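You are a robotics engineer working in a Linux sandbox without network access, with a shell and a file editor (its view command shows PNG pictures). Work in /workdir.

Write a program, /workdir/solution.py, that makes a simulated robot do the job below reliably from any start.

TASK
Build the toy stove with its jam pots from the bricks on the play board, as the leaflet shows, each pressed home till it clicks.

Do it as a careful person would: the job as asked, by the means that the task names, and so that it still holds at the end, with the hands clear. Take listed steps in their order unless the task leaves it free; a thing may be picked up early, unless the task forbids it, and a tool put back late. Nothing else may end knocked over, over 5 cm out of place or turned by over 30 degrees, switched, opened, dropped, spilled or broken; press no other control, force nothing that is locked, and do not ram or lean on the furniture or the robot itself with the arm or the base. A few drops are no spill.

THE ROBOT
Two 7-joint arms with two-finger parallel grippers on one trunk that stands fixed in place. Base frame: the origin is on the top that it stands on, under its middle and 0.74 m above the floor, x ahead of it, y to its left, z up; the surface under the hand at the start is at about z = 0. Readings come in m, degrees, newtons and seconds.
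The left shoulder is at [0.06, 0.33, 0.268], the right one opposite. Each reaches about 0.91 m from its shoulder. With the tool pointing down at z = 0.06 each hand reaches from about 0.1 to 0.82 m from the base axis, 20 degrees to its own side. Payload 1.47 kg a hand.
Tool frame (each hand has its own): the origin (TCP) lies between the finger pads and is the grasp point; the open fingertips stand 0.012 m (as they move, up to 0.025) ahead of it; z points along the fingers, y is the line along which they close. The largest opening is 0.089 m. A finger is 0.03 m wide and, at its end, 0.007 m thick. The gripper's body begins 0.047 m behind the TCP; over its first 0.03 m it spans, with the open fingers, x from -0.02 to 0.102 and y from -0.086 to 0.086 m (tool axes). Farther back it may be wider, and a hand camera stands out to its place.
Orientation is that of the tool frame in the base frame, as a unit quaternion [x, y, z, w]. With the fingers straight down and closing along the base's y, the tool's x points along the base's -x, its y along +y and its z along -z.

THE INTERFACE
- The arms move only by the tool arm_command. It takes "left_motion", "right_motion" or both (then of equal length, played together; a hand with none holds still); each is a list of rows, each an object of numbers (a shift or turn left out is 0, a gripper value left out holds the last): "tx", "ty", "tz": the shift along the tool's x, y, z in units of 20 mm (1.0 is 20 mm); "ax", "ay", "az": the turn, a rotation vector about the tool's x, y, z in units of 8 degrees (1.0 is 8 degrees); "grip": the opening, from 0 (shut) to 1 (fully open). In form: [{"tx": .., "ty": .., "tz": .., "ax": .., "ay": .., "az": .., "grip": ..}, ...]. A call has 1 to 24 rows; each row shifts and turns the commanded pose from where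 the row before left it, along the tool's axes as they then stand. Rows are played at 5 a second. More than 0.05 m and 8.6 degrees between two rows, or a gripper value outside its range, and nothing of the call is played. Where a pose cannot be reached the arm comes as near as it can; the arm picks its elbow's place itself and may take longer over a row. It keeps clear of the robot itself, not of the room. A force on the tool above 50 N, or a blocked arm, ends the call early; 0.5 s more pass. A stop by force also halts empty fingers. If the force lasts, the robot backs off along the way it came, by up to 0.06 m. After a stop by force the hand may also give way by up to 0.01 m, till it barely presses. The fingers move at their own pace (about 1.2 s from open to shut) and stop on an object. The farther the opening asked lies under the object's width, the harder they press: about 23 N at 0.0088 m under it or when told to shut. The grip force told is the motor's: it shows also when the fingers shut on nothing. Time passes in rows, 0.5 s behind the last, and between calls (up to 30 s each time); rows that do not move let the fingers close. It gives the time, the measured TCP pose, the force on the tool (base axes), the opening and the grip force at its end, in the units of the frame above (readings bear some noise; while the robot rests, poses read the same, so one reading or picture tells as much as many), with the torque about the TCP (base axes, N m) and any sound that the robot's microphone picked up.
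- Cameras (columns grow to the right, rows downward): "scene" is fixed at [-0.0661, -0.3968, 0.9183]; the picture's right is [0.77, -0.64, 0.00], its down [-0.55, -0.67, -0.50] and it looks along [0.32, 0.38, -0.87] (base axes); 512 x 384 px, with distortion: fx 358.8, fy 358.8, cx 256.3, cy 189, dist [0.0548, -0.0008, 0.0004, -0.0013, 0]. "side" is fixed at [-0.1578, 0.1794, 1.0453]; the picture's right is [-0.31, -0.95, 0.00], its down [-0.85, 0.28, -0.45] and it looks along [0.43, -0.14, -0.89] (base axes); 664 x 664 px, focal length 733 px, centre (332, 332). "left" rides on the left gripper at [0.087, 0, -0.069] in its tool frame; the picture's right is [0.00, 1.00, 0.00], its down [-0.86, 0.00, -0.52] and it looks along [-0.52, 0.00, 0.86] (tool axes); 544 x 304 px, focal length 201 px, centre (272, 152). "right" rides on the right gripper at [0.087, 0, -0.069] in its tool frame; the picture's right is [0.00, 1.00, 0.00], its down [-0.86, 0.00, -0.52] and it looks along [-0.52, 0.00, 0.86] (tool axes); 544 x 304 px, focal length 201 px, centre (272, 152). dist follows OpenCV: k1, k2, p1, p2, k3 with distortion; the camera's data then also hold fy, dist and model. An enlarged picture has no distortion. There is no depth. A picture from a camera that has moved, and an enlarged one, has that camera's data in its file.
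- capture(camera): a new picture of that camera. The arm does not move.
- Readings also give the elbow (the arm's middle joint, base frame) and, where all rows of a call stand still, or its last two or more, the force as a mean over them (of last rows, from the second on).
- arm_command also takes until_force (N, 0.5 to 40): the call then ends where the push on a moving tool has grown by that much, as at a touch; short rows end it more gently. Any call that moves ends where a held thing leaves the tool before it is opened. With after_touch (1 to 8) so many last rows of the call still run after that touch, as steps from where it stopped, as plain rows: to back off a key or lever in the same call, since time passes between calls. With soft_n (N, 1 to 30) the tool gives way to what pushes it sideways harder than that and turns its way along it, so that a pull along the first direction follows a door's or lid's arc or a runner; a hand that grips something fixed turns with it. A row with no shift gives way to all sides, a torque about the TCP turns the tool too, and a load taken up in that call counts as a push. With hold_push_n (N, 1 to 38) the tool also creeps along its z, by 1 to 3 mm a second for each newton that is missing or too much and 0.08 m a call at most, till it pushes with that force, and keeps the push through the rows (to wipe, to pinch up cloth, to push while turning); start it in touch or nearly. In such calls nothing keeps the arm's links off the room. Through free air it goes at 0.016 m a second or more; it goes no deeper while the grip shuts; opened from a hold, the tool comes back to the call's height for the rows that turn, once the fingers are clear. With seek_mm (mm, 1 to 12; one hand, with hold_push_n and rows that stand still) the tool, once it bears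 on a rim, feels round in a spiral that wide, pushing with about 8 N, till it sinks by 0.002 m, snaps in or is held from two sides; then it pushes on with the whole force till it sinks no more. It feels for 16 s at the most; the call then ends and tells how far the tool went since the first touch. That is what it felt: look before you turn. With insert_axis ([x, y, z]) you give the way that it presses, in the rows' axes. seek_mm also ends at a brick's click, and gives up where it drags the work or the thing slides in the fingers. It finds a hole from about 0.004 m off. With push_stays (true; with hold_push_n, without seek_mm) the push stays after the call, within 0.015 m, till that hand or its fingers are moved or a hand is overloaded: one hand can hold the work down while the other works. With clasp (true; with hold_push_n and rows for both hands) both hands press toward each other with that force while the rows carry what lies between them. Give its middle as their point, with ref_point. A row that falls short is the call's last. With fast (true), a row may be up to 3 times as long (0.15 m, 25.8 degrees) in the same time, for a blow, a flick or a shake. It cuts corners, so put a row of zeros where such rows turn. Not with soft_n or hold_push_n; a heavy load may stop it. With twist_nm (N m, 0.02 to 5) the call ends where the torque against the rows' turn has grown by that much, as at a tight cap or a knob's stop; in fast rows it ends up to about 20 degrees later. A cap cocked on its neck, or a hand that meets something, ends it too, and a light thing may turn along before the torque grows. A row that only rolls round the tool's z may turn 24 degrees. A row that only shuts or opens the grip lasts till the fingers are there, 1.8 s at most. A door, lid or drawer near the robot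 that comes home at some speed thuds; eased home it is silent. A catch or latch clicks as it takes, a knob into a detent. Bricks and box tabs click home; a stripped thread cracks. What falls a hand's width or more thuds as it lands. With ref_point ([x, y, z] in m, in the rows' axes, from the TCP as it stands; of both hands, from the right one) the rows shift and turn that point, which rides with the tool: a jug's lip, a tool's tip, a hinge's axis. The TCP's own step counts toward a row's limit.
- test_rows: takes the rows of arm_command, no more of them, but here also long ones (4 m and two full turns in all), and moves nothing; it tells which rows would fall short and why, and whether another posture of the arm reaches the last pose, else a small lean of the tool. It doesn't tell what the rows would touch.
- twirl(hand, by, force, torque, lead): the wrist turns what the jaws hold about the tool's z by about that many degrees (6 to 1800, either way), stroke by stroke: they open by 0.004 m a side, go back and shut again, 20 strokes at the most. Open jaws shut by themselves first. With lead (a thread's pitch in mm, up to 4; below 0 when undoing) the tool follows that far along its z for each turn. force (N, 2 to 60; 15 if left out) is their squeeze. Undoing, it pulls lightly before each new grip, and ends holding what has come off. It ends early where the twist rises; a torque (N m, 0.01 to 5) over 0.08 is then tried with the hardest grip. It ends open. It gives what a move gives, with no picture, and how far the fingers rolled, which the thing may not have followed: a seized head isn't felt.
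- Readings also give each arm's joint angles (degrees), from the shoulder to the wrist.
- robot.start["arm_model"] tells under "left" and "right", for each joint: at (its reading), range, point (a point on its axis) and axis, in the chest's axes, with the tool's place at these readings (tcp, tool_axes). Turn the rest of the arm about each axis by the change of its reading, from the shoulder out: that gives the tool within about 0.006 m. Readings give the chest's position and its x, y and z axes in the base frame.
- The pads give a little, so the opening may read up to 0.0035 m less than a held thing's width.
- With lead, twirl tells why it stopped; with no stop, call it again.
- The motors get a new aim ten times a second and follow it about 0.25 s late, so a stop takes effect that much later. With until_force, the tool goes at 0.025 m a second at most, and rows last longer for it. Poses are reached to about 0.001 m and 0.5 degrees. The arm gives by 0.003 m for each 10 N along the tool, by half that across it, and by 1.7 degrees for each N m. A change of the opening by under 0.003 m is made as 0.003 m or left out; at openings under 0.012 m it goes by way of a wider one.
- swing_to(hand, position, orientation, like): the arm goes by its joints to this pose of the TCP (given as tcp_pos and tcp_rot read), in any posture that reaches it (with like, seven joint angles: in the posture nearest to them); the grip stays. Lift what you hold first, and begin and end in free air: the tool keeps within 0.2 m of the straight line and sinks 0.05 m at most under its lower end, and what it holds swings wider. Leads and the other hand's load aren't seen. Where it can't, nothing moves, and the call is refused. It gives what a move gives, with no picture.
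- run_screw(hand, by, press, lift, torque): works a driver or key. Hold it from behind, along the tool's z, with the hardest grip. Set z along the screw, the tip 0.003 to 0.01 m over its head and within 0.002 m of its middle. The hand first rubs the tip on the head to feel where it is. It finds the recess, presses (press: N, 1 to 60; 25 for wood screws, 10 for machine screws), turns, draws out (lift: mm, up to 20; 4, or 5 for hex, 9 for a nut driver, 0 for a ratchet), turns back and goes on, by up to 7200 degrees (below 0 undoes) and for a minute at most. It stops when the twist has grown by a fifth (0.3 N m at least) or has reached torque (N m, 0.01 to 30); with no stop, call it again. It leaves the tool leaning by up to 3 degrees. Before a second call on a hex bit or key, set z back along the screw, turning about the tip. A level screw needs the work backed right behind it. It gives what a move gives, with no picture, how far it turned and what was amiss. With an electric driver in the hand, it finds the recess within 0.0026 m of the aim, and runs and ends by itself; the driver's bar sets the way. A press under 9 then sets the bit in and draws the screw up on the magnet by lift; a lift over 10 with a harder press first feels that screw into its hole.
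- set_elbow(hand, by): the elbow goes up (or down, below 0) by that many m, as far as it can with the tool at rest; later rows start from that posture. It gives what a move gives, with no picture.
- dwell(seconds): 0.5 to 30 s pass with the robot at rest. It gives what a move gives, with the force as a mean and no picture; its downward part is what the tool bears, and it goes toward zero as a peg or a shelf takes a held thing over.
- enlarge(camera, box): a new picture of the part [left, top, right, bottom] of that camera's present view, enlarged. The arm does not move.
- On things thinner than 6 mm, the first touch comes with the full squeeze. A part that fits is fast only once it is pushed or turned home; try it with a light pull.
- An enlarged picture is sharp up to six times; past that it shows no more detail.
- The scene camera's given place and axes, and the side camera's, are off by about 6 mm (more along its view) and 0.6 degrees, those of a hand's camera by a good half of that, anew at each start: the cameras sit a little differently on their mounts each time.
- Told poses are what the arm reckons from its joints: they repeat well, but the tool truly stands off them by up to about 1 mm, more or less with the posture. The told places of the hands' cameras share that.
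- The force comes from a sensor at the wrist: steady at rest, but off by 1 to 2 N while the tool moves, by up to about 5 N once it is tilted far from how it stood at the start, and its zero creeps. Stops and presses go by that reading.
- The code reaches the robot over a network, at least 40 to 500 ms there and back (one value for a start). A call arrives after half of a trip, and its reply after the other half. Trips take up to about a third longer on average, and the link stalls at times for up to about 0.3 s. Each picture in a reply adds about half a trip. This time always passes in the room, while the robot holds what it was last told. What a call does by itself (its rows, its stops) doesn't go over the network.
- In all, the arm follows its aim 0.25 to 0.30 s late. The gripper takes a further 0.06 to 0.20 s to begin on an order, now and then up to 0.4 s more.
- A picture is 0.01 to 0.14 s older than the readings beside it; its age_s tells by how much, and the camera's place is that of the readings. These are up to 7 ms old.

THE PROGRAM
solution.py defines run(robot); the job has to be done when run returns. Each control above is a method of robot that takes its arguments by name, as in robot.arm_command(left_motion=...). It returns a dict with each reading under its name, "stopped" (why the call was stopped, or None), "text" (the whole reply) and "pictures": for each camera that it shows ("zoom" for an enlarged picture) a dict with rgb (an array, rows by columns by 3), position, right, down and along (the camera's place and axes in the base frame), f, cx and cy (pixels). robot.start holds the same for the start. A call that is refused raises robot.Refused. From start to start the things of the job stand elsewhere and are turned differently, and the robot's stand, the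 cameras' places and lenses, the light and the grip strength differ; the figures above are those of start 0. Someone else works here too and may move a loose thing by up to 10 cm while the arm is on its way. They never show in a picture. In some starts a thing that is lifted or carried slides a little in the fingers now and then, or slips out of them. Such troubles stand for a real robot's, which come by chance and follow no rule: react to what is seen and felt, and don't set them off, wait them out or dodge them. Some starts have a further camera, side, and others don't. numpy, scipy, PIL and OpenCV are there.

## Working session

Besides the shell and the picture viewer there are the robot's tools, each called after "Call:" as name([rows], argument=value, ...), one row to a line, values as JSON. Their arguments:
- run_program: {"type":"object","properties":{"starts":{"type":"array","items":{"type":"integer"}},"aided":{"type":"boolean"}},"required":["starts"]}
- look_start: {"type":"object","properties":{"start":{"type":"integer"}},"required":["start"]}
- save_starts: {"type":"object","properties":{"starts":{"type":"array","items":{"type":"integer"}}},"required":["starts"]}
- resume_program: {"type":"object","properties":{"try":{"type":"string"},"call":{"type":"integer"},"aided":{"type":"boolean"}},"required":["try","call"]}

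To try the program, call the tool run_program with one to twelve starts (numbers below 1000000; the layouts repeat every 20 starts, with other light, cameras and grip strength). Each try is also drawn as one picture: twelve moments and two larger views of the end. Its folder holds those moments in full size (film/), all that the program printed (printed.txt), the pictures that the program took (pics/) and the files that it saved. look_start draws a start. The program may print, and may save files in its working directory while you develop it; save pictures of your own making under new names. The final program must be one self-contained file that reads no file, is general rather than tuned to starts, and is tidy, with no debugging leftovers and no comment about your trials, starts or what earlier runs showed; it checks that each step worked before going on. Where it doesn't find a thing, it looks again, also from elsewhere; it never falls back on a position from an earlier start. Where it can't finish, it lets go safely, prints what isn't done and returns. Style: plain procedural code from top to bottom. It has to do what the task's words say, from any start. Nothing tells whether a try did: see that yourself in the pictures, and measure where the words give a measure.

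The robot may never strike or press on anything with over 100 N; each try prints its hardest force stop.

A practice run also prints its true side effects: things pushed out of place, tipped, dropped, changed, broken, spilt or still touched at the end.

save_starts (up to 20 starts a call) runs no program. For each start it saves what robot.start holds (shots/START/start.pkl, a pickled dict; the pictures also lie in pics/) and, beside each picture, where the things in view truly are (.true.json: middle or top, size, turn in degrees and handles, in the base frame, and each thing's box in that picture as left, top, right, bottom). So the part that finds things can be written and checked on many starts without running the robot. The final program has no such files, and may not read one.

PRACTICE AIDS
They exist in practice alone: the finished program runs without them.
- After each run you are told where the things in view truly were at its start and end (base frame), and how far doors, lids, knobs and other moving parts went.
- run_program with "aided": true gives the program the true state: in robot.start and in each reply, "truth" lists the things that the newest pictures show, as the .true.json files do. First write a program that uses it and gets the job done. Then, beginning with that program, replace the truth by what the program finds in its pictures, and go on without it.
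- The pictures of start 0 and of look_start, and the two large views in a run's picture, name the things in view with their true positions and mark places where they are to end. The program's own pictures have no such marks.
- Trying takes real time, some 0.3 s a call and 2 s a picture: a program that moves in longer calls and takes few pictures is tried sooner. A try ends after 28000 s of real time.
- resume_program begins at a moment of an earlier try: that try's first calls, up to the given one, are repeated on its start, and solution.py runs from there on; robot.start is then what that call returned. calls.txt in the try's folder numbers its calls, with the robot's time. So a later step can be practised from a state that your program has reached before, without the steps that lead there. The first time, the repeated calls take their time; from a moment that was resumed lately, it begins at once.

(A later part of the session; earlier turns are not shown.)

View /workdir/runs/024_start24/film/09_931s.png

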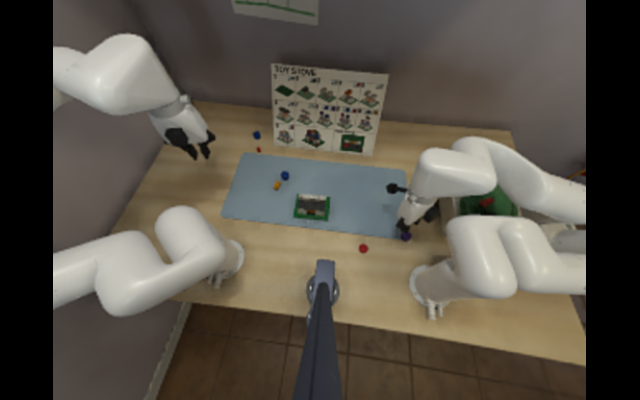

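```bash
cd /workdir && ./build.sh && wc -l src/*.py && cat src/a_model.py src/d_arm.py
```

```text
2093 solution.py
   217 src/a_model.py
   142 src/b_fit.py
   155 src/c_room.py
   228 src/d_arm.py
   204 src/e_look.py
   403 src/f_find.py
   221 src/g_plan.py
   344 src/h_hand.py
   129 src/y_run.py
    50 src/z_dev.py
  2093 total
"""Build the toy stove with its jam pots from the loose bricks around the play board."""
from functools import lru_cache
from itertools import product

import cv2
import numpy as np
from scipy import ndimage
from scipy.optimize import least_squares
from scipy.spatial.transform import Rotation

# ---------------------------------------------------------------- the bricks and the leaflet

PITCH, TALL, FLAT = 0.016, 0.0192, 0.0064
STUD_R, HOLE_R, STUD_H, PLAY, SEAM = 0.00464, 0.0029, 0.00425, 0.00025, 0.0004
WALL, TUBE_R, PIN_R = 0.0024, (0.0048, 0.0065), (0.003,)
BOARD = 0.006

# shape: studs along its x, studs along its y, height of the body, round or not
SHAPES = {
    "base plate": (8, 6, FLAT, False),
    "2x3 brick": (3, 2, TALL, False),
    "3x3 plate": (3, 3, FLAT, False),
    "1x6 brick": (6, 1, TALL, False),
    "1x2 brick": (2, 1, TALL, False),
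    "round brick": (2, 2, TALL, True),
    "round plate": (2, 2, FLAT, True),
    "small round brick": (1, 1, TALL, True),
}

# The leaflet's steps: colour, shape, first column from the left, first row from the front,
# height above the base plate's top, and the turn of the brick's long side against the plate's.
HOB = 2 * TALL + FLAT
STEPS = (
    ("black", "2x3 brick", 3, 1, 0, 90),
    ("white", "2x3 brick", 1, 1, 0, 90),
    ("white", "2x3 brick", 5, 1, 0, 90),
    ("orange", "2x3 brick", 3, 1, TALL, 90),
    ("white", "2x3 brick", 1, 1, TALL, 90),
    ("white", "2x3 brick", 5, 1, TALL, 90),
    ("grey", "3x3 plate", 1, 1, 2 * TALL, 0),
    ("grey", "3x3 plate", 4, 1, 2 * TALL, 0),
    ("white", "1x6 brick", 1, 3, HOB, 0),
    ("purple", "round brick", 1, 1, HOB, 0),
    ("blue", "round brick", 5, 1, HOB, 0),
    ("red", "round plate", 1, 1, HOB + TALL, 0),
    ("blue", "round brick", 5, 1, HOB + TALL, 0),
    ("yellow", "1x2 brick", 3, 3, HOB + TALL, 0),
    ("black", "round plate", 5, 1, HOB + 2 * TALL, 0),
    ("red", "small round brick", 7, 0, 0, 0),
)

# ---------------------------------------------------------------- poses, as 4 x 4 matrices


def pose(position=(0, 0, 0), turn=(0, 0, 0)):
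    """The pose with this position and this rotation vector (radians)."""
    T = np.eye(4)
    T[:3, :3] = cv2.Rodrigues(np.array(turn, float))[0]
    T[:3, 3] = position
    return T


def spin(axis, degrees):
    return pose(turn=np.eye(3)["xyz".index(axis)] * np.radians(degrees))


def above(T, height):
    return pose((0, 0, height)) @ T


def inverse(T):
    out = np.eye(4)
    out[:3, :3] = T[:3, :3].T
    out[:3, 3] = -T[:3, :3].T @ T[:3, 3]
    return out


def apply(T, points):
    return np.asarray(points) @ T[:3, :3].T + T[:3, 3]


def turn_of(T):
    return Rotation.from_matrix(T[:3, :3]).as_rotvec()


def norm(v):
    return np.linalg.norm(v, axis=-1)


def wrap(degrees, period=360):
    return (degrees + period / 2) % period - period / 2


def heading(v):
    return np.degrees(np.arctan2(v[1], v[0]))


def tilt_of(T):
    return np.degrees(np.arccos(np.clip(T[2, 2], -1, 1)))


# ---------------------------------------------------------------- edge models
# A solid is (pose of its middle, half sizes, round or not). A brick's origin is the middle of its foot.


def half_size(shape):
    nx, ny, height, _ = SHAPES[shape]
    return np.array([nx * PITCH / 2 - PLAY, ny * PITCH / 2 - PLAY, height / 2])


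def seat_of(step):
    """Where a step's brick belongs, in the base plate's axes."""
    _, shape, column, row, height, turn = step
    wide, deep = SHAPES[shape][1::-1] if turn else SHAPES[shape][:2]
    return pose(((column + wide / 2 - 4) * PITCH, (row + deep / 2 - 3) * PITCH, FLAT + height)) @ spin("z", turn)


def symmetry(shape):
    """The least turn, in degrees, that leaves a brick as it was."""
    nx, ny = SHAPES[shape][:2]
    return 180 if nx != ny else 90 if nx > 1 else 15


def middle_of(shape, T):
    return apply(T, (0, 0, SHAPES[shape][2] / 2))


def stud_places(shape):
    nx, ny, height, _ = SHAPES[shape]
    return [np.array([(i - (nx - 1) / 2) * PITCH, (j - (ny - 1) / 2) * PITCH, height])
            for i in range(nx) for j in range(ny)]


def body_solid(shape, T):
    half = half_size(shape)
    return T @ pose((0, 0, half[2])), half, SHAPES[shape][3]


def solids_of(shape, T):
    stud = np.array([STUD_R, STUD_R, STUD_H / 2])
    return [body_solid(shape, T)] + [(T @ pose(p + (0, 0, STUD_H / 2)), stud, True) for p in stud_places(shape)]


def line_samples(a, b, step):
    a, b = np.array(a, float), np.array(b, float)
    count = max(2, int(norm(b - a) / step))
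    points = a + (b - a) * ((np.arange(count) + 0.5) / count)[:, None]
    return np.hstack([points, np.tile((b - a) / norm(b - a), (count, 1))])


def circle_samples(centre, radius, step):
    count = max(12, 4 * int(np.pi * radius / step / 2))
    angle = (np.arange(count) + 0.5) * 2 * np.pi / count
    c, s, zero = np.cos(angle), np.sin(angle), np.zeros(count)
    return np.hstack([np.asarray(centre) + radius * np.stack([c, s, zero], 1), np.stack([-s, c, zero], 1)])


def edges_of(shape, eye, step):
    """Rows of (point, direction) on a brick's edges as seen from eye, all in the brick's axes."""
    a, b, _ = half_size(shape)
    nx, ny, height, is_round = SHAPES[shape]
    foot = SEAM if eye[2] > 0 else 0

    def corners(inset, z):
        return [(x * (a - inset), y * (b - inset), z) for x, y in ((1, 1), (-1, 1), (-1, -1), (1, -1))]

    def ring(inset, z):
        if is_round:
            return [circle_samples((0, 0, z), a - inset, step)]
        return [line_samples(p, q, step) for p, q in zip(corners(inset, z), np.roll(corners(inset, z), 1, 0))]

    rows, uprights = ring(0, height) + ring(0, foot), corners(0, foot)
    if is_round:
        angles = np.arctan2(eye[1], eye[0]) + np.array([-1, 1]) * np.arccos(a / max(norm(eye[:2]), a))
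        uprights = [(a * np.cos(angle), a * np.sin(angle), foot) for angle in angles if norm(eye[:2]) > 1.05 * a]
    rows += [line_samples(p, (*p[:2], height), step) for p in uprights]
    for p in stud_places(shape):
        top = p + (0, 0, STUD_H)
        rows += [circle_samples(top, STUD_R, step), circle_samples(top, HOLE_R, step), circle_samples(p, STUD_R, step)]
    if eye[2] < 0:
        rows += ring(WALL, 0)
        for i, j in product(range(nx - 1), range(max(ny - 1, 1))):
            centre = ((i + 1 - nx / 2) * PITCH, (j + 1 - ny / 2) * PITCH * (ny > 1), 0)
            rows += [circle_samples(centre, radius, step) for radius in (TUBE_R if ny > 1 else PIN_R)]
    return np.vstack(rows)


def hidden(points, eye, solids, skin=0.00015):
    """Which points cannot be seen from eye."""
    out = np.zeros(len(points), bool)
    for T, half, is_round in solids:
        start = (points - T[:3, 3]) @ T[:3, :3]
        way = (eye - points) @ T[:3, :3] + 1e-12
        half = half - skin
        t1, t2 = (-half - start) / way, (half - start) / way
        enter, leave = np.minimum(t1, t2), np.maximum(t1, t2)
        if is_round:
            a = way[:, 0] ** 2 + way[:, 1] ** 2
            b = start[:, 0] * way[:, 0] + start[:, 1] * way[:, 1]
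            root = np.sqrt(np.maximum(b * b - a * (start[:, 0] ** 2 + start[:, 1] ** 2 - half[0] ** 2), 0))
            enter[:, 0], leave[:, 0] = (-b - root) / a, (-b + root) / a
        out |= np.maximum(enter.max(1), 0) < np.minimum(leave.min(1), 1)
    return out


def visible_edges(parts, T, eye, blockers, step):
    """The edge samples, in the model's axes, that show when a model of (shape, pose) parts stands at T."""
    eye = apply(inverse(T), eye)
    rows, solids = [], [(inverse(T) @ B, half, is_round) for B, half, is_round in blockers]
    for shape, P in parts:
        own = edges_of(shape, apply(inverse(P), eye), step)
        rows.append(np.hstack([apply(P, own[:, :3]), own[:, 3:] @ P[:3, :3].T]))
        solids += solids_of(shape, P)
    rows = np.vstack(rows)
    for solid in sorted(solids, key=lambda solid: -solid[1].prod()):
        rows = rows[~hidden(rows[:, :3], eye, [solid])]
    return rows


# ---------------------------------------------------------------- moving the arms

WRIST = 0.247
INNER = 0.245
LOOKOUT = 0.25
PARKED = 0.34
ROW_KEYS = ("tx", "ty", "tz", "ax", "ay", "az")


def tool_pose(job, hand):
    return pose(job["read"][hand + "_tcp_pos"], Rotation.from_quat(job["read"][hand + "_tcp_rot"]).as_rotvec())


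def width_of(job, hand):
    return job["read"][hand + "_gripper_width"]


def downward(position, yaw, lean=(0, 0, 0)):
    """The tool pointing down, its camera looking along the heading yaw, then leant by a rotation vector."""
    return pose(position, lean) @ spin("z", yaw) @ spin("y", 180)


def yaw_and_lean(tool):
    axis = np.cross((0, 0, -1), tool[:3, 2])
    lean = axis * np.arccos(np.clip(-tool[2, 2], -1, 1)) / (norm(axis) + 1e-12)
    return heading(-(pose(turn=-lean) @ tool)[:3, 0]), lean


def wrist_offset(job, hand, tool):
    return (tool[:3, 3] - WRIST * tool[:3, 2])[:2] - job["shoulder"][hand]


def wrist_roll(job, hand, tool):
    """About where the last joint stands for this pose: from 0 at one of its stops to 360 at the other."""
    return (yaw_and_lean(tool)[0] - heading(wrist_offset(job, hand, tool))) % 360


def strain(job, hand, tool, inner=0.195):
    """How awkward a pose is for the arm; infinite where it is out of reach or the camera post is in the arm's way."""
    shoulder, offset = job["shoulder"][hand], wrist_offset(job, hand, tool)
    radius, roll = norm(offset), abs(wrist_roll(job, hand, tool) - 180)
    from_post = norm(shoulder + offset * np.clip(-shoulder @ offset / (radius ** 2 + 1e-9), 0, 1))
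    if not inner <= radius <= 0.76 or roll > 158 or from_post < 0.105:
        return np.inf
    return 40 * max(0.25 - radius, 0) + 3 * max(radius - 0.42, 0) + max(roll - 115, 0) / 25 + 30 * max(0.16 - from_post, 0)


def row_between(a, b):
    step = inverse(a) @ b
    return dict(zip(ROW_KEYS, [*map(float, step[:3, 3] / 0.02), *map(float, np.degrees(turn_of(step)) / 8)]))


def subdivide(poses, step, degrees=8.3):
    """The same way in steps no longer than these."""
    out = [poses[0]]
    for a, b in zip(poses, poses[1:]):
        shift, turn = b[:3, 3] - a[:3, 3], turn_of(inverse(a) @ b)
        count = int(max(norm(shift) / step, np.degrees(norm(turn)) / degrees)) + 1
        out += [pose(shift * k / count) @ a @ pose(turn=turn * k / count) for k in range(1, count + 1)]
    return out


def listen(job, reply):
    """Keep count of the bricks that are home: each clicks as it goes home, and pops if it comes loose again."""
    for line in reply["text"].splitlines():
        if line.startswith("heard:"):
            job["clicks"] += line.count("click") - line.count("pop")
            if "left_tcp_pos" not in reply or "pictures" in reply and "zoom" in reply["pictures"]: log(job, "heard elsewhere", line)  #D
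    return reply


def command(job, hand, rows, **options):
    job["read"] = listen(job, job["robot"].arm_command(**{hand + "_motion": rows}, **options))
    trace(job, hand, len(rows), options)  #D
    return job["read"]["stopped"] is None


def move(job, hand, poses, step=0.048, width=None, **options):
    """Take the tool through these poses and let it settle; false if something stopped it."""
    poses = subdivide([tool_pose(job, hand)] + poses, step)
    rows = [row_between(a, b) for a, b in zip(poses, poses[1:])] + [{}]
    if width is not None:
        rows[0]["grip"] = min(width / OPENING, 1.0)
    return all(command(job, hand, rows[k:k + 24], **options) for k in range(0, len(rows), 24))


def set_width(job, hand, width):
    command(job, hand, [{"grip": min(width / OPENING, 1.0)}])


def arrived(job, hand, goal):
    off = inverse(goal) @ tool_pose(job, hand)
    return norm(off[:3, 3]) < 0.008 and norm(turn_of(off)) < np.radians(4)


def reachable(job, hand, poses):
    poses = [tool_pose(job, hand)] + poses
    rows = [row_between(a, b) for a, b in zip(poses, poses[1:])]
    try:
        text = listen(job, job["robot"].test_rows(**{hand + "_motion": rows}))["text"]
    except job["robot"].Refused:
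        return False
    if "fall short" in text: log(job, "  test_rows:", re.sub(r"(, \d+)+", "..", text)[:200])  #D
    return "fall short" not in text


def pushed_out(job, hand, position):
    offset = position[:2] - job["shoulder"][hand]
    return np.array([*(job["shoulder"][hand] + offset * max(INNER / norm(offset), 1)), position[2]])


def crossing(job, hand, start, goal):
    """Poses from start to goal that keep off the shoulder and never roll the wrist past its stops."""
    joint = 180 + job["roll sense"][hand] * job["read"][hand + "_joint angles"][6]
    rolls = joint + wrap(wrist_roll(job, hand, start) - joint), wrist_roll(job, hand, goal)
    leans = yaw_and_lean(start)[1], yaw_and_lean(goal)[1]
    count = int(max(norm(goal[:3, 3] - start[:3, 3]) / 0.07, abs(rolls[1] - rolls[0]) / 32,
                    norm(leans[1] - leans[0]) / 0.3)) + 1
    poses = []
    for share in np.arange(1, count) / count:
        position = pushed_out(job, hand, start[:3, 3] + share * (goal[:3, 3] - start[:3, 3]))
        lean = leans[0] + share * (leans[1] - leans[0])
        bearing = heading(wrist_offset(job, hand, downward(position, 0, lean)))
        poses.append(downward(position, bearing + rolls[0] + share * (rolls[1] - rolls[0]), lean))
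    return poses + [goal]


def other_hand(hand):
    return "left" if hand == "right" else "right"


def gap_to_other_arm(job, hand, tool):
    other = other_hand(hand)
    wrist, palm = apply(tool_pose(job, other), [(0, 0, -WRIST), (0, 0, -0.07)])
    shoulder, elbow = np.array([*job["shoulder"][other], job["read"]["chest position"][2]]), np.array(job["read"][other + "_elbow"])
    points, gaps = points_on(tool, gripper_boxes(OPENING, OPENING), 5), []
    for a, b, radius in ((shoulder, elbow, 0.07), (elbow, wrist, 0.065), (wrist, palm, 0.1)):
        share = np.clip((points - a) @ (b - a) / norm(b - a) ** 2, 0, 1)
        gaps.append(norm(points - a - share[:, None] * (b - a)).min() - radius)
    return min(gaps)


def clear_of_other_arm(job, hand, poses):
    gaps = [gap_to_other_arm(job, hand, tool) for tool in subdivide(poses, 0.03, 20)]
    if min(gaps) < 0.04: log(job, "  other arm gap %.0f" % (1000 * min(gaps)))  #D
    return min(gaps) > min(0.015, gaps[0] - 0.005)


def sweep(job, hand, goal, width=None):
    """Go to a pose in the open air above the board."""
    start = tool_pose(job, hand)
    poses = crossing(job, hand, start, goal)
    return (clear_of_other_arm(job, hand, [start] + poses) and reachable(job, hand, poses)
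            and move(job, hand, poses, width=width) and arrived(job, hand, goal))


def raised(tool, height):
    """The pose drawn back along the tool, or straight up if it leans far, till it is that high."""
    way = -tool[:3, 2] if tool[2, 2] < -0.9 else np.array([0, 0, 1]) - 0.5 * tool[:3, 2]
    return pose(way / way[2] * max(height - tool[2, 3], 0)) @ tool


def in_the_open(job, hand, tool):
    """The nearest pose at which the hand can turn freely."""
    radius = norm(CELLS - job["shoulder"][hand])
    cells = CELLS[(job["room"] > 0.125) & (radius > INNER) & (radius < 0.7) & (job["slant of seen"] < 1.3)]
    shift = cells[norm(cells - tool[:2, 3]).argmin()] - tool[:2, 3] if len(cells) else np.zeros(2)
    return pose((*shift, 0)) @ tool if norm(shift) > CELL else tool


def way_is_clear(job, poses, boxes, load):
    """Whether the gripper and its load (a hold, or None) touch nothing on this way."""
    poses = subdivide(poses, 0.015, 10)
    allowed = min(0.012, *(gap_to_tall_things(job, poses[k], boxes) - CELL for k in (0, -1)))
    if any(gap_to_tall_things(job, tool, boxes) < allowed for tool in poses):
        return False
    bricks = np.vstack([apply(T, surface_points(shape)) for shape, T in all_parts(job)])[::5]
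    if load:
        points = apply(load["H"], surface_points(load["shape"]))
        reach = np.abs(points[:, 1]).max()
        boxes = np.vstack([boxes, [[(points[:, 0].min(), 0, points[:, 2].min()),
                                    (points[:, 0].max(), reach, points[:, 2].max())]]])
    allowed = min(0.012, *(gap_to_points(poses[k], boxes, bricks) - 0.001 for k in (0, -1)))
    return all(gap_to_points(tool, boxes, bricks) >= allowed for tool in poses)


def plan_way(job, hand, goal, width, load=None, beyond=()):
    """A clear way that the arm can go: up, out into the open, across, in and down. None if there is none.
    The poses beyond the goal must be within reach, too."""
    start, boxes = tool_pose(job, hand), gripper_boxes(min(width, width_of(job, hand)), max(width, width_of(job, hand)))
    tests = 0
    for height in np.linspace(max(0.09, model_top(job) + 0.045), 0.22, 4):
        up, over = raised(start, height), raised(goal, height)
        out, back = in_the_open(job, hand, up), in_the_open(job, hand, over)
        choices = [[up] + crossing(job, hand, up, over), [up, out] + crossing(job, hand, out, back) + [over]]
        for way in choices:
            way = way + [goal]
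            way = [b for a, b in zip([start] + way, way) if not np.allclose(a, b, atol=1e-5)] or [goal]
            if tests < 3 and way_is_clear(job, [start] + way, boxes, load) and clear_of_other_arm(job, hand, [start] + way):
                tests += 1
                if reachable(job, hand, way + list(beyond)):
                    return way
    return None


def travel(job, hand, goal, width=None, load=None, beyond=()):
    way = plan_way(job, hand, goal, width or width_of(job, hand), load, beyond)
    if way is None: log(job, "  no way to", fmt(goal))  #D
    return way is not None and move(job, hand, way, width=width) and arrived(job, hand, goal)


def parking_pose(job, hand, y):
    position = pushed_out(job, hand, np.array([0.3, y, LOOKOUT]))
    return downward(position, heading(position[:2] - job["shoulder"][hand]) + 180)


def park(job, hand):
    goal = job["parking"].get(hand)
    if goal is not None and norm(goal[:3, 3] - tool_pose(job, hand)[:3, 3]) > 0.04:
        travel(job, hand, goal)


def take_turn(job, hand):
    """Get the other hand out of this one's way."""
    park(job, other_hand(hand))
    job["busy"] = hand
```

```bash
cd /workdir && cat src/g_plan.py src/y_run.py src/z_dev.py
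```

```text
# ---------------------------------------------------------------- choosing how to hold a brick
# A hold is a shape, its pose H in the tool's axes and its width between the fingers.

GIVE = 0.003
MARGIN = 0.004
WIDEST = 0.075
TURN_COST = 30


def by_cost(options):
    """The (cost, option) pairs that are possible at all, the cheapest first."""
    return sorted((pair for pair in options if pair[0] < np.inf), key=lambda pair: pair[0])


def cheapest(options, surcharge):
    """The option of least cost, from (cost, option) pairs and a further cost that is slow to work out."""
    least, best = np.inf, None
    for cost, option in by_cost(options):
        if cost >= least:
            break
        cost += surcharge(option)
        if cost < least:
            least, best = cost, option
    return best and dict(best, cost=least)


def shortfall(gap, least, ample):
    """A cost that grows as a gap shrinks below what is ample."""
    return np.inf if gap < least else 3 * max((ample - gap) / (ample - least), 0) ** 2


def closing_frames(shape, up, step):
    """Axes, within the brick's, whose z is the side that lies up and whose y is a line to close along."""
    is_round = SHAPES[shape][3]
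    if np.abs(up).argmax() == 2:
        frame, step = spin("x", 0 if up[2] > 0 else 180), step if is_round else 90
    else:
        frame, step = spin("z", heading(up) if is_round else 90 * round(heading(up) / 90)) @ spin("y", 90), 90
    return [frame @ spin("z", yaw) for yaw in range(0, 360, step)]


def holds_on(shape, frames, pitches, offsets):
    """Holds that bite well enough, each with its cost. The tool is pitched about the closing line and offset
    across it, and the fingertips end a little above the brick's underside or above studs there."""
    for frame in frames:
        points = apply(inverse(frame), surface_points(shape))
        low, high = points.min(0), points.max(0)
        middle, width = (low + high) / 2, high[1] - low[1]
        faces = points[points[:, 1] < low[1] + 0.0002], points[points[:, 1] > high[1] - 0.0002]
        lifts = [lift + max(high[2] - low[2] - 0.032, 0) for lift in (0.0013, 0.0045, 0.008, 0.0105)]
        for pitch, offset, lift in product(pitches if width < WIDEST else (), offsets, lifts):
            height = low[2] + lift + FINGER_HALF * abs(np.sin(np.radians(pitch)))
            tips = pose((middle[0] + offset, middle[1], height)) @ spin("y", 180 + pitch)
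            x, _, z = zip(*[apply(inverse(tips), face).T for face in faces])
            bite = min(np.minimum(-z[k], FINGER_HALF - np.abs(x[k])).max() for k in (0, 1))
            if bite > 0.003:
                H = inverse(frame @ tips @ pose((0, 0, -tip_reach(width - GIVE))))
                cost = 0.02 / min(bite, 0.011) + abs(pitch) / 12 + 50 * abs(offset) + 0.002 / (lift + 0.003)
                yield cost, {"shape": shape, "H": H, "width": width}


def boxes_round(hold):
    return gripper_boxes(hold["width"] - GIVE, hold["width"] + 2 * MARGIN)


def seat_obstacles(job, step, skip=()):
    """Points that the gripper could meet at a step's seat, in the seat's axes."""
    seat = job["plate"] @ seat_of(step)
    points = apply(inverse(seat), obstacle_points(job, seat[:3, 3], skip))
    under = (np.abs(points[:, :2]) < half_size(step[1])[:2]).all(1) & (points[:, 2] < STUD_H + 0.0005)
    return points[(points[:, 2] > 0.0005) & ~under]


def seat_holds(job, step, skip):
    """The better holds with which a step's brick can be pressed home, each with its cost, the best first."""
    shape, points, holds = step[1], seat_obstacles(job, step, skip), []
    if (np.abs(points - (0, 0, SHAPES[shape][2] / 2)) < half_size(shape) - 0.001).all(1).any():
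        return []
    for frame in closing_frames(shape, (0, 0, 1), 15):
        holds += by_cost((cost + shortfall(gap_to_points(inverse(hold["H"]), boxes_round(hold), points), 0.0018, 0.004), hold)
                         for cost, hold in holds_on(shape, [frame], (0, -10, 10), np.arange(-3, 4) * 0.0025))[:8]
    seat, eye = job["plate"] @ seat_of(step), job["mount"]["left"][:3, 3]
    holds = by_cost((cost + 2.5 * share_hidden(job, shape, seat, apply(seat @ inverse(hold["H"]), eye)), hold)
                    for cost, hold in holds)
    return [(cost, hold) for cost, hold in holds if cost < holds[0][0] + 3]


def effort(job, hand, tool, inner=0.195):
    """What it costs this hand to work at a pose, with the other one parked."""
    wrist = tool[:3, 3] - WRIST * tool[:3, 2]
    apart = min(norm(point[:2] - job["parking"][other_hand(hand)][:2, 3]) for point in (tool[:3, 3], wrist))
    return strain(job, hand, tool, inner) + shortfall(apart, 0.2, 0.3) + 0.1 * (hand != job["busy"])


def crowding(job, hand, tool, hold, obstacles):
    """What it costs to open or shut the fingers round a brick at a pose."""
    for tried_hand, tried in job["tried"]:
        if tried_hand == hand and norm(tried[:3, 3] - tool[:3, 3]) < 0.02 and norm(turn_of(inverse(tried) @ tool)) < 0.3:
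            return np.inf
    boxes = boxes_round(hold)
    if gap_to_floor(job, tool, boxes) < 0.0006 or lowest_of(tool, boxes[1:]) < BOARD + 0.004:
        return np.inf
    cost = shortfall(gap_to_tall_things(job, tool, boxes), 0.003, 0.025)
    return cost if cost == np.inf else cost + shortfall(gap_to_points(tool, boxes, obstacles), 0.0015, 0.008)


def best_pick(job, options):
    obstacles = {}

    def surcharge(plan):
        brick = plan["brick"]
        if id(brick) not in obstacles:
            obstacles[id(brick)] = obstacle_points(job, brick["T"][:3, 3], [brick])
        return crowding(job, plan["hand"], plan["tool"], plan["hold"], obstacles[id(brick)])

    return cheapest(options, surcharge)


def direct_plan(job, step, bricks, holds):
    """The best way to take one of these bricks so that the same hand can press it home; None if there is none."""
    options, seat = [], job["plate"] @ seat_of(step)
    for (cost, hold), hand in product(holds, HANDS):
        placing = inverse(hold["H"])
        cost += effort(job, hand, seat @ placing, 0.212)
        for brick, turn in product(bricks if cost < np.inf else (), range(0, 360, symmetry(step[1]))):
            if tilt_of(brick["T"]) < 30:
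                tool = brick["T"] @ spin("z", turn) @ placing
                plan = {"hand": hand, "brick": brick, "tool": tool, "placing": placing, "seating cost": cost,
                        "hold": dict(hold, H=inverse(tool) @ brick["T"])}
                options.append((cost + effort(job, hand, tool), plan))
    return best_pick(job, options)


def turns_needed(shape, up):
    """How many quarter turns, each with a new grip, set a brick upright that lies with this side up."""
    if abs(up[2]) > 0.7:
        return 0 if up[2] > 0 else 2
    return 1 if 2 * np.abs(np.cross(up, (0, 0, 1))) @ half_size(shape) < WIDEST else 2


def ways_to_rest(hold):
    """The tool's poses, each with its cost, that stand a held brick on a floor at the origin."""
    shape, H = hold["shape"], hold["H"]
    across = np.cross(H[1, :3], (0, 0, 1))
    sides = [across / (norm(across) + 1e-9)] if SHAPES[shape][3] else list(np.eye(3)[:2])
    for side, sign in product(sides + [np.array([0, 0, 1])], (1, -1)):
        up = sign * H[:3, :3] @ side
        if up[2] < -0.48 and abs(up[1]) < 0.3:
            tool = downward((0, 0, 0), 0)
            axis = np.cross(tool[:3, :3] @ up, (0, 0, 1))
            tool = pose(turn=axis * np.arccos(min(-up[2], 1)) / (norm(axis) + 1e-12)) @ tool
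            middle = middle_of(shape, tool @ H)
            tool = pose((-middle[0], -middle[1], -apply(tool @ H, surface_points(shape))[:, 2].min())) @ tool
            boxes = boxes_round(hold)
            drop = max(0.001 - lowest_of(tool, boxes[:1]), 0.0105 - lowest_of(tool, boxes[1:]), 0)
            if drop < 0.0045:
                yield TURN_COST * turns_needed(shape, sign * side) + 600 * drop, pose((0, 0, drop)) @ tool


def side_up(brick):
    """The direction, in a brick's axes, that lies nearest to the vertical."""
    up = brick["T"][2, :3]
    if np.abs(up).argmax() == 2:
        return 0, 0, np.sign(up[2])
    step = 5 if SHAPES[brick["shape"]][3] else 90
    return tuple(np.round(spin("z", step * round(heading(up) / step))[:3, 0], 3))


@lru_cache
def relay_holds(shape, up):
    """The holds on a brick that lies with this side up. Their cost includes that of the turns still needed after."""
    reach, pitches = max(half_size(shape).max(), 0.016), (0, -12, 12, -24, 24, -35, 35, -45, 45, -55, 55)
    holds = holds_on(shape, closing_frames(shape, up, 30), pitches, np.linspace(-reach, reach, 9))
    if turns_needed(shape, up) == 0:
        return by_cost(holds)
    return by_cost((cost + min([np.inf] + [rest for rest, _ in ways_to_rest(hold)]), hold) for cost, hold in holds)


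def relay_plan(job, bricks, must_turn=False):
    """The best way to take one of these bricks only to set it down, upright or nearer to that, in the open."""
    options = []
    for brick, hand in product(bricks, HANDS):
        limit = TURN_COST * turns_needed(brick["shape"], side_up(brick)) if must_turn else np.inf
        for cost, hold in relay_holds(brick["shape"], side_up(brick)):
            if cost < limit:
                tool = brick["T"] @ inverse(hold["H"])
                options.append((cost + effort(job, hand, tool),
                                {"hand": hand, "brick": brick, "tool": tool, "placing": None, "hold": dict(hold)}))
    return best_pick(job, options)


def free_spots(job, shape):
    """Places on even, bare ground with room for a brick and the fingers, the nearest to the model first."""
    taken = footprints(job) | (job["room"] < 0.05) | (job["slant of bare"] > 1.5)
    taken |= cv2.morphologyEx(np.uint8(job["floor"] > 0), cv2.MORPH_GRADIENT, disc(1)) > 0
    clear = ndimage.distance_transform_edt(~taken) * CELL > norm(half_size(shape)[:2]) + 0.02
    spots = CELLS[::8, ::8][clear[::8, ::8]]
    return spots[np.argsort(norm(spots - job["plate"][:2, 3] - (0.1, 0)))][:60]


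def resting_plan(job, hand, hold, step, holds):
    """Where to set a held brick down: upright if may be, and so that it can be taken again for its next turn
    or, with one of these holds, for the step."""
    options = []
    for (cost, tool), spot, yaw in product(ways_to_rest(hold), free_spots(job, hold["shape"]), range(0, 360, 30)):
        tool = pose((*spot, cell_value(job["floor"], spot))) @ spin("z", yaw) @ tool
        cost += effort(job, hand, tool, 0.212) + 4 * norm(spot - job["plate"][:2, 3] - (0.1, 0))
        options.append((cost, {"tool": tool}))

    def surcharge(option):
        tool = option["tool"]
        brick = {"shape": hold["shape"], "T": tool @ hold["H"]}
        cost = crowding(job, hand, tool, hold, obstacle_points(job, tool[:3, 3]))
        if cost == np.inf or not holds:
            return cost
        onward = direct_plan(job, step, [brick], holds[:8]) if tilt_of(brick["T"]) < 30 else relay_plan(job, [brick], True)
        return cost + (10 if onward is None else 0)

    return cheapest(by_cost(options)[:150], surcharge)


# ---------------------------------------------------------------- the job


def new_job(robot):
    start = robot.start
    job = {"robot": robot, "read": start, "model": [("base plate", np.eye(4))], "loose": [], "tones": {}, "held": {},
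           "plate": spin("z", -90), "centre": np.array([0.28, 0.0]), "board": np.zeros(CELLS.shape[:2], bool),
           "slant of seen": np.full(CELLS.shape[:2], np.inf), "slant of bare": np.full(CELLS.shape[:2], np.inf),
           "shoulder": {}, "roll sense": {}, "mount": {}, "lens": {}, "correction": {}, "parking": {},
           "cleared": np.zeros(CELLS.shape[:2], bool), "clicks": 0, "given up": 0, "busy": None, "tried": [], "last seen": None}
    for hand in HANDS:
        arm, view = start["arm_model"][hand], make_view(start["pictures"][hand])
        job["shoulder"][hand] = np.add(arm["point"][0], start["chest position"])[:2]
        job["roll sense"][hand] = -np.sign(np.dot(arm["axis"][6], arm["tool_axes"][2]))
        job["mount"][hand] = inverse(tool_pose(job, hand)) @ view["T"]
        job["lens"][hand] = {key: view[key] for key in ("f", "centre", "size")}
        job["correction"][hand] = np.eye(4)
    update_room(job)
    return job


def stand_aside(job, hand):
    side = HANDS[hand]
    goal = parking_pose(job, hand, side * (PARKED + max(side * job["centre"][1], 0)))
    return arrived(job, hand, goal) or sweep(job, hand, goal)


def get_ready(job):
    """With each hand in turn: find the base plate, calibrate the camera on it, and look over that side."""
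    for hand, side in HANDS.items():
        for shift, yaw in ((0.03, 90), (-0.08, 0), (0.15, 90), (0.03, 0), (-0.2, 90)):
            stand_aside(job, other_hand(hand))
            place = np.array([0.29, job["centre"][1] + side * shift, LOOKOUT])
            sweep(job, hand, downward(pushed_out(job, hand, place), side * yaw), OPENING)
            if spot_plate(job, hand):
                job["centre"] = job["plate"][:2, 3]
                stand_aside(job, other_hand(hand))
                if calibrate(job, hand):
                    break
        else:
            return False
        for distance in (0.03, 0.25, 0.5):
            place = np.array([0.31, job["centre"][1] + side * distance, LOOKOUT])
            if sweep(job, hand, downward(pushed_out(job, hand, place), side * 90)):
                glance(job, hand)
        job["busy"] = hand
    for hand, side in HANDS.items():
        job["parking"][hand] = in_the_open(job, hand, parking_pose(job, hand, job["centre"][1] + side * PARKED))
    return True


def bricks_for(job, step):
    return [brick for brick in job["loose"] if kind_of(brick) == step[:2]]


def in_the_way(job, step, bricks):
    """The other loose bricks that lie close to these or to the step's seat."""
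    places = [brick["T"][:2, 3] for brick in bricks] + [(job["plate"] @ seat_of(step))[:2, 3]]
    return [brick for brick in job["loose"] if kind_of(brick) != step[:2] and norm(places - brick["T"][:2, 3]).min() < 0.08]


def choose_plan(job, step, holds, first):
    """Take a brick straight to its seat; failing that move it to a better place, or move what hinders it."""
    bricks = bricks_for(job, step)
    plan = direct_plan(job, step, bricks, holds)
    if holds and (plan is None or (first and plan["cost"] > 7.5)):
        relay = relay_plan(job, bricks)
        if plan is None or (relay and relay["cost"] + plan["seating cost"] - 2 < plan["cost"]):
            plan = relay
    return plan or relay_plan(job, in_the_way(job, step, bricks))


def build_step(job, step):
    job["tried"] = []
    for attempt in range(14):
        if len(missing(job)) > job["given up"]:
            job["cleared"][:] = False
            hunt(job, lambda: len(missing(job)) <= job["given up"])
        if not bricks_for(job, step):
            job["cleared"][:] = False
            job["loose"] = [brick for brick in job["loose"] if brick["shape"] != step[1]]
            if not hunt(job, lambda: bricks_for(job, step)):
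                return False
        job["given up"] = len(missing(job))
        holds = seat_holds(job, step, bricks_for(job, step))
        plan = choose_plan(job, step, holds, attempt == 0)
        if plan is None:
            log(job, "no plan")  #D
            job["tried"], job["last seen"] = [], bricks_for(job, step)[0]["T"][:3, 3]
            forget(job, bricks_for(job, step)[0])
            continue
        hand = plan["hand"]
        log(job, "plan", hand, "direct" if plan["placing"] is not None else "RELAY", plan["brick"]["colour"], "cost %.2f" % plan["cost"], "tool", fmt(plan["tool"]), "H", fmt(plan["hold"]["H"]))  #D
        if not pick_up(job, plan):
            if norm((plan["brick"]["T"] - job["plate"] @ seat_of(step))[:3, 3]) < 0.006 and press_home(job, hand, step):
                return True
            continue
        if plan["placing"] is not None and fit_on(job, hand, step, plan["placing"]):
            return True
        if hand in job["held"]:
            put_down(job, hand, step, holds)
        if hand in job["held"]:
            log(job, "LOST")  #D
            job["last seen"] = tool_pose(job, hand)[:3, 3]
            del job["held"][hand]
            move(job, hand, [raised(tool_pose(job, hand), 0.15)])
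    return False


def run(robot):
    job = new_job(robot)
    if get_ready(job):
        hunt(job, lambda: not missing(job))
        job["given up"] = len(missing(job))
        log(job, "MISSING", missing(job), len(job["loose"]))  #D
        pickle.dump({k: v for k, v in job.items() if k != "robot"}, open("job.pkl", "wb"))  #D
        for step in STEPS[:DEV_STEPS]:
            log(job, "STEP", len(job["model"]), step)  #D
            pickle.dump({k: v for k, v in job.items() if k != "robot"}, open("job%02d.pkl" % len(job["model"]), "wb"))  #D
            if not build_step(job, step):
                break
            job["model"].append((step[1], seat_of(step)))
            make_fast(job)
    for hand in HANDS:
        park(job, hand)
    for colour, shape, *_ in STEPS[len(job["model"]) - 1:DEV_STEPS]:
        print("Not built in:", colour, shape)


import re, pickle, time, os  #D
np.set_printoptions(suppress=True, linewidth=200)  #D
def fmt(T): return '%s %s' % (np.round(T[:3, 3] * 1000, 1), np.round(Rotation.from_matrix(T[:3, :3]).as_euler('xyz', degrees=True), 1))  #D
def log(job, *a):  #D
    with open('log.txt', 'a') as f: print('%6.1f' % job['read']['t'], *a, file=f)  #D
def trace(job, h, n, options):  #D
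    r = job['read']; std = ('t:', 'left_', 'right_', 'chest')  #D
    extra = [l[:130] for l in r['text'].split('\n') if not l.startswith(std) and 'joints allow' not in l]  #D
    y, lean = yaw_and_lean(tool_pose(job, h))  #D
    log(job, '    >', h[0], n, options or '', np.round(np.array(r[h + '_tcp_pos']) * 1000, 1), 'yaw %.1f lean %.1f' % (y, np.degrees(norm(lean))), 'F', r[h + '_contact_force'], 'w %.1f %.0f' % (r[h + '_gripper_width'] * 1000, r[h + '_grasp_force']), np.round(r[h + '_joint angles']).astype(int), *extra)  #D
def keep(job, view):  #D
    job['pictures'] = job.get('pictures', 0) + 1  #D
    os.makedirs('views', exist_ok=True)  #D
    data = {k: view[k] for k in ('T', 'told', 'f', 'centre', 'fingers', 'hand')}; data['rgb'] = np.uint8(view['rgb'])  #D
    data['job'] = {k: job[k] for k in ('plate', 'model', 'loose', 'tones', 'shoulder', 'correction', 'read') if k in job}  #D
    pickle.dump(data, open('views/%03d.pkl' % job['pictures'], 'wb'))  #D
    log(job, '    picture', job['pictures'], view['hand'], 'zoom %.1f' % (view['f'] / 201))  #D
DEV_STEPS = 16  #D
_run = run  #D
def run(robot):  #D
    import traceback  #D
    try: _run(robot)  #D
    except Exception: open('log.txt', 'a').write(traceback.format_exc()); print('CRASH')  #D
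DEV_DROPS = []  #D
_rng, _dropped, _reach_seat = np.random.default_rng(5), [], reach_seat  #D
def reach_seat(job, hand, step, placing):  #D
    n = STEPS.index(step) + 1  #D
    if _dropped.count(n) < DEV_DROPS.count(n):  #D
        hold = job["held"][hand]  #D
        goal = seating_pose(job["plate"] @ seat_of(step), hold, placing)  #D
        for _ in range(5):  #D
            way = _rng.uniform(0, 6.28); far = _rng.uniform(0, 0.05); lean = _rng.uniform(0, 0.5); a = _rng.uniform(0, 6.28)  #D
            at = np.array([goal[0, 3] + far * np.cos(way), goal[1, 3] + far * np.sin(way), model_top(job) + _rng.uniform(0.055, 0.1)])  #D
            at = pose(at, (lean * np.cos(a), lean * np.sin(a), 0)) @ pose(turn=turn_of(goal))  #D
            if strain(job, hand, at) < 3 and travel(job, hand, at, load=hold):  #D
                _dropped.append(n); log(job, "DROP at", fmt(at))  #D
                set_width(job, hand, hold["width"] + 0.02); command(job, hand, [{}] * 3); set_width(job, hand, 0)  #D
                return False  #D
    return _reach_seat(job, hand, step, placing)  #D
DEV_MISS = {}  #D
_missed, _press_on = [], press_on  #D
def press_on(job, hand, step, placing, seat):  #D
    n = STEPS.index(step) + 1  #D
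    if n in DEV_MISS and n not in _missed:  #D
        _missed.append(n); way = _rng.uniform(0, 6.28); d = DEV_MISS[n] * 0.001 * np.array([np.cos(way), np.sin(way), 0])  #D
        if d @ away_from_neighbours(job, step) < 0: d = -d  #D
        seat = seat @ pose(d); log(job, "MISS by", np.round(d * 1000, 1))  #D
    return _press_on(job, hand, step, placing, seat)  #D
```

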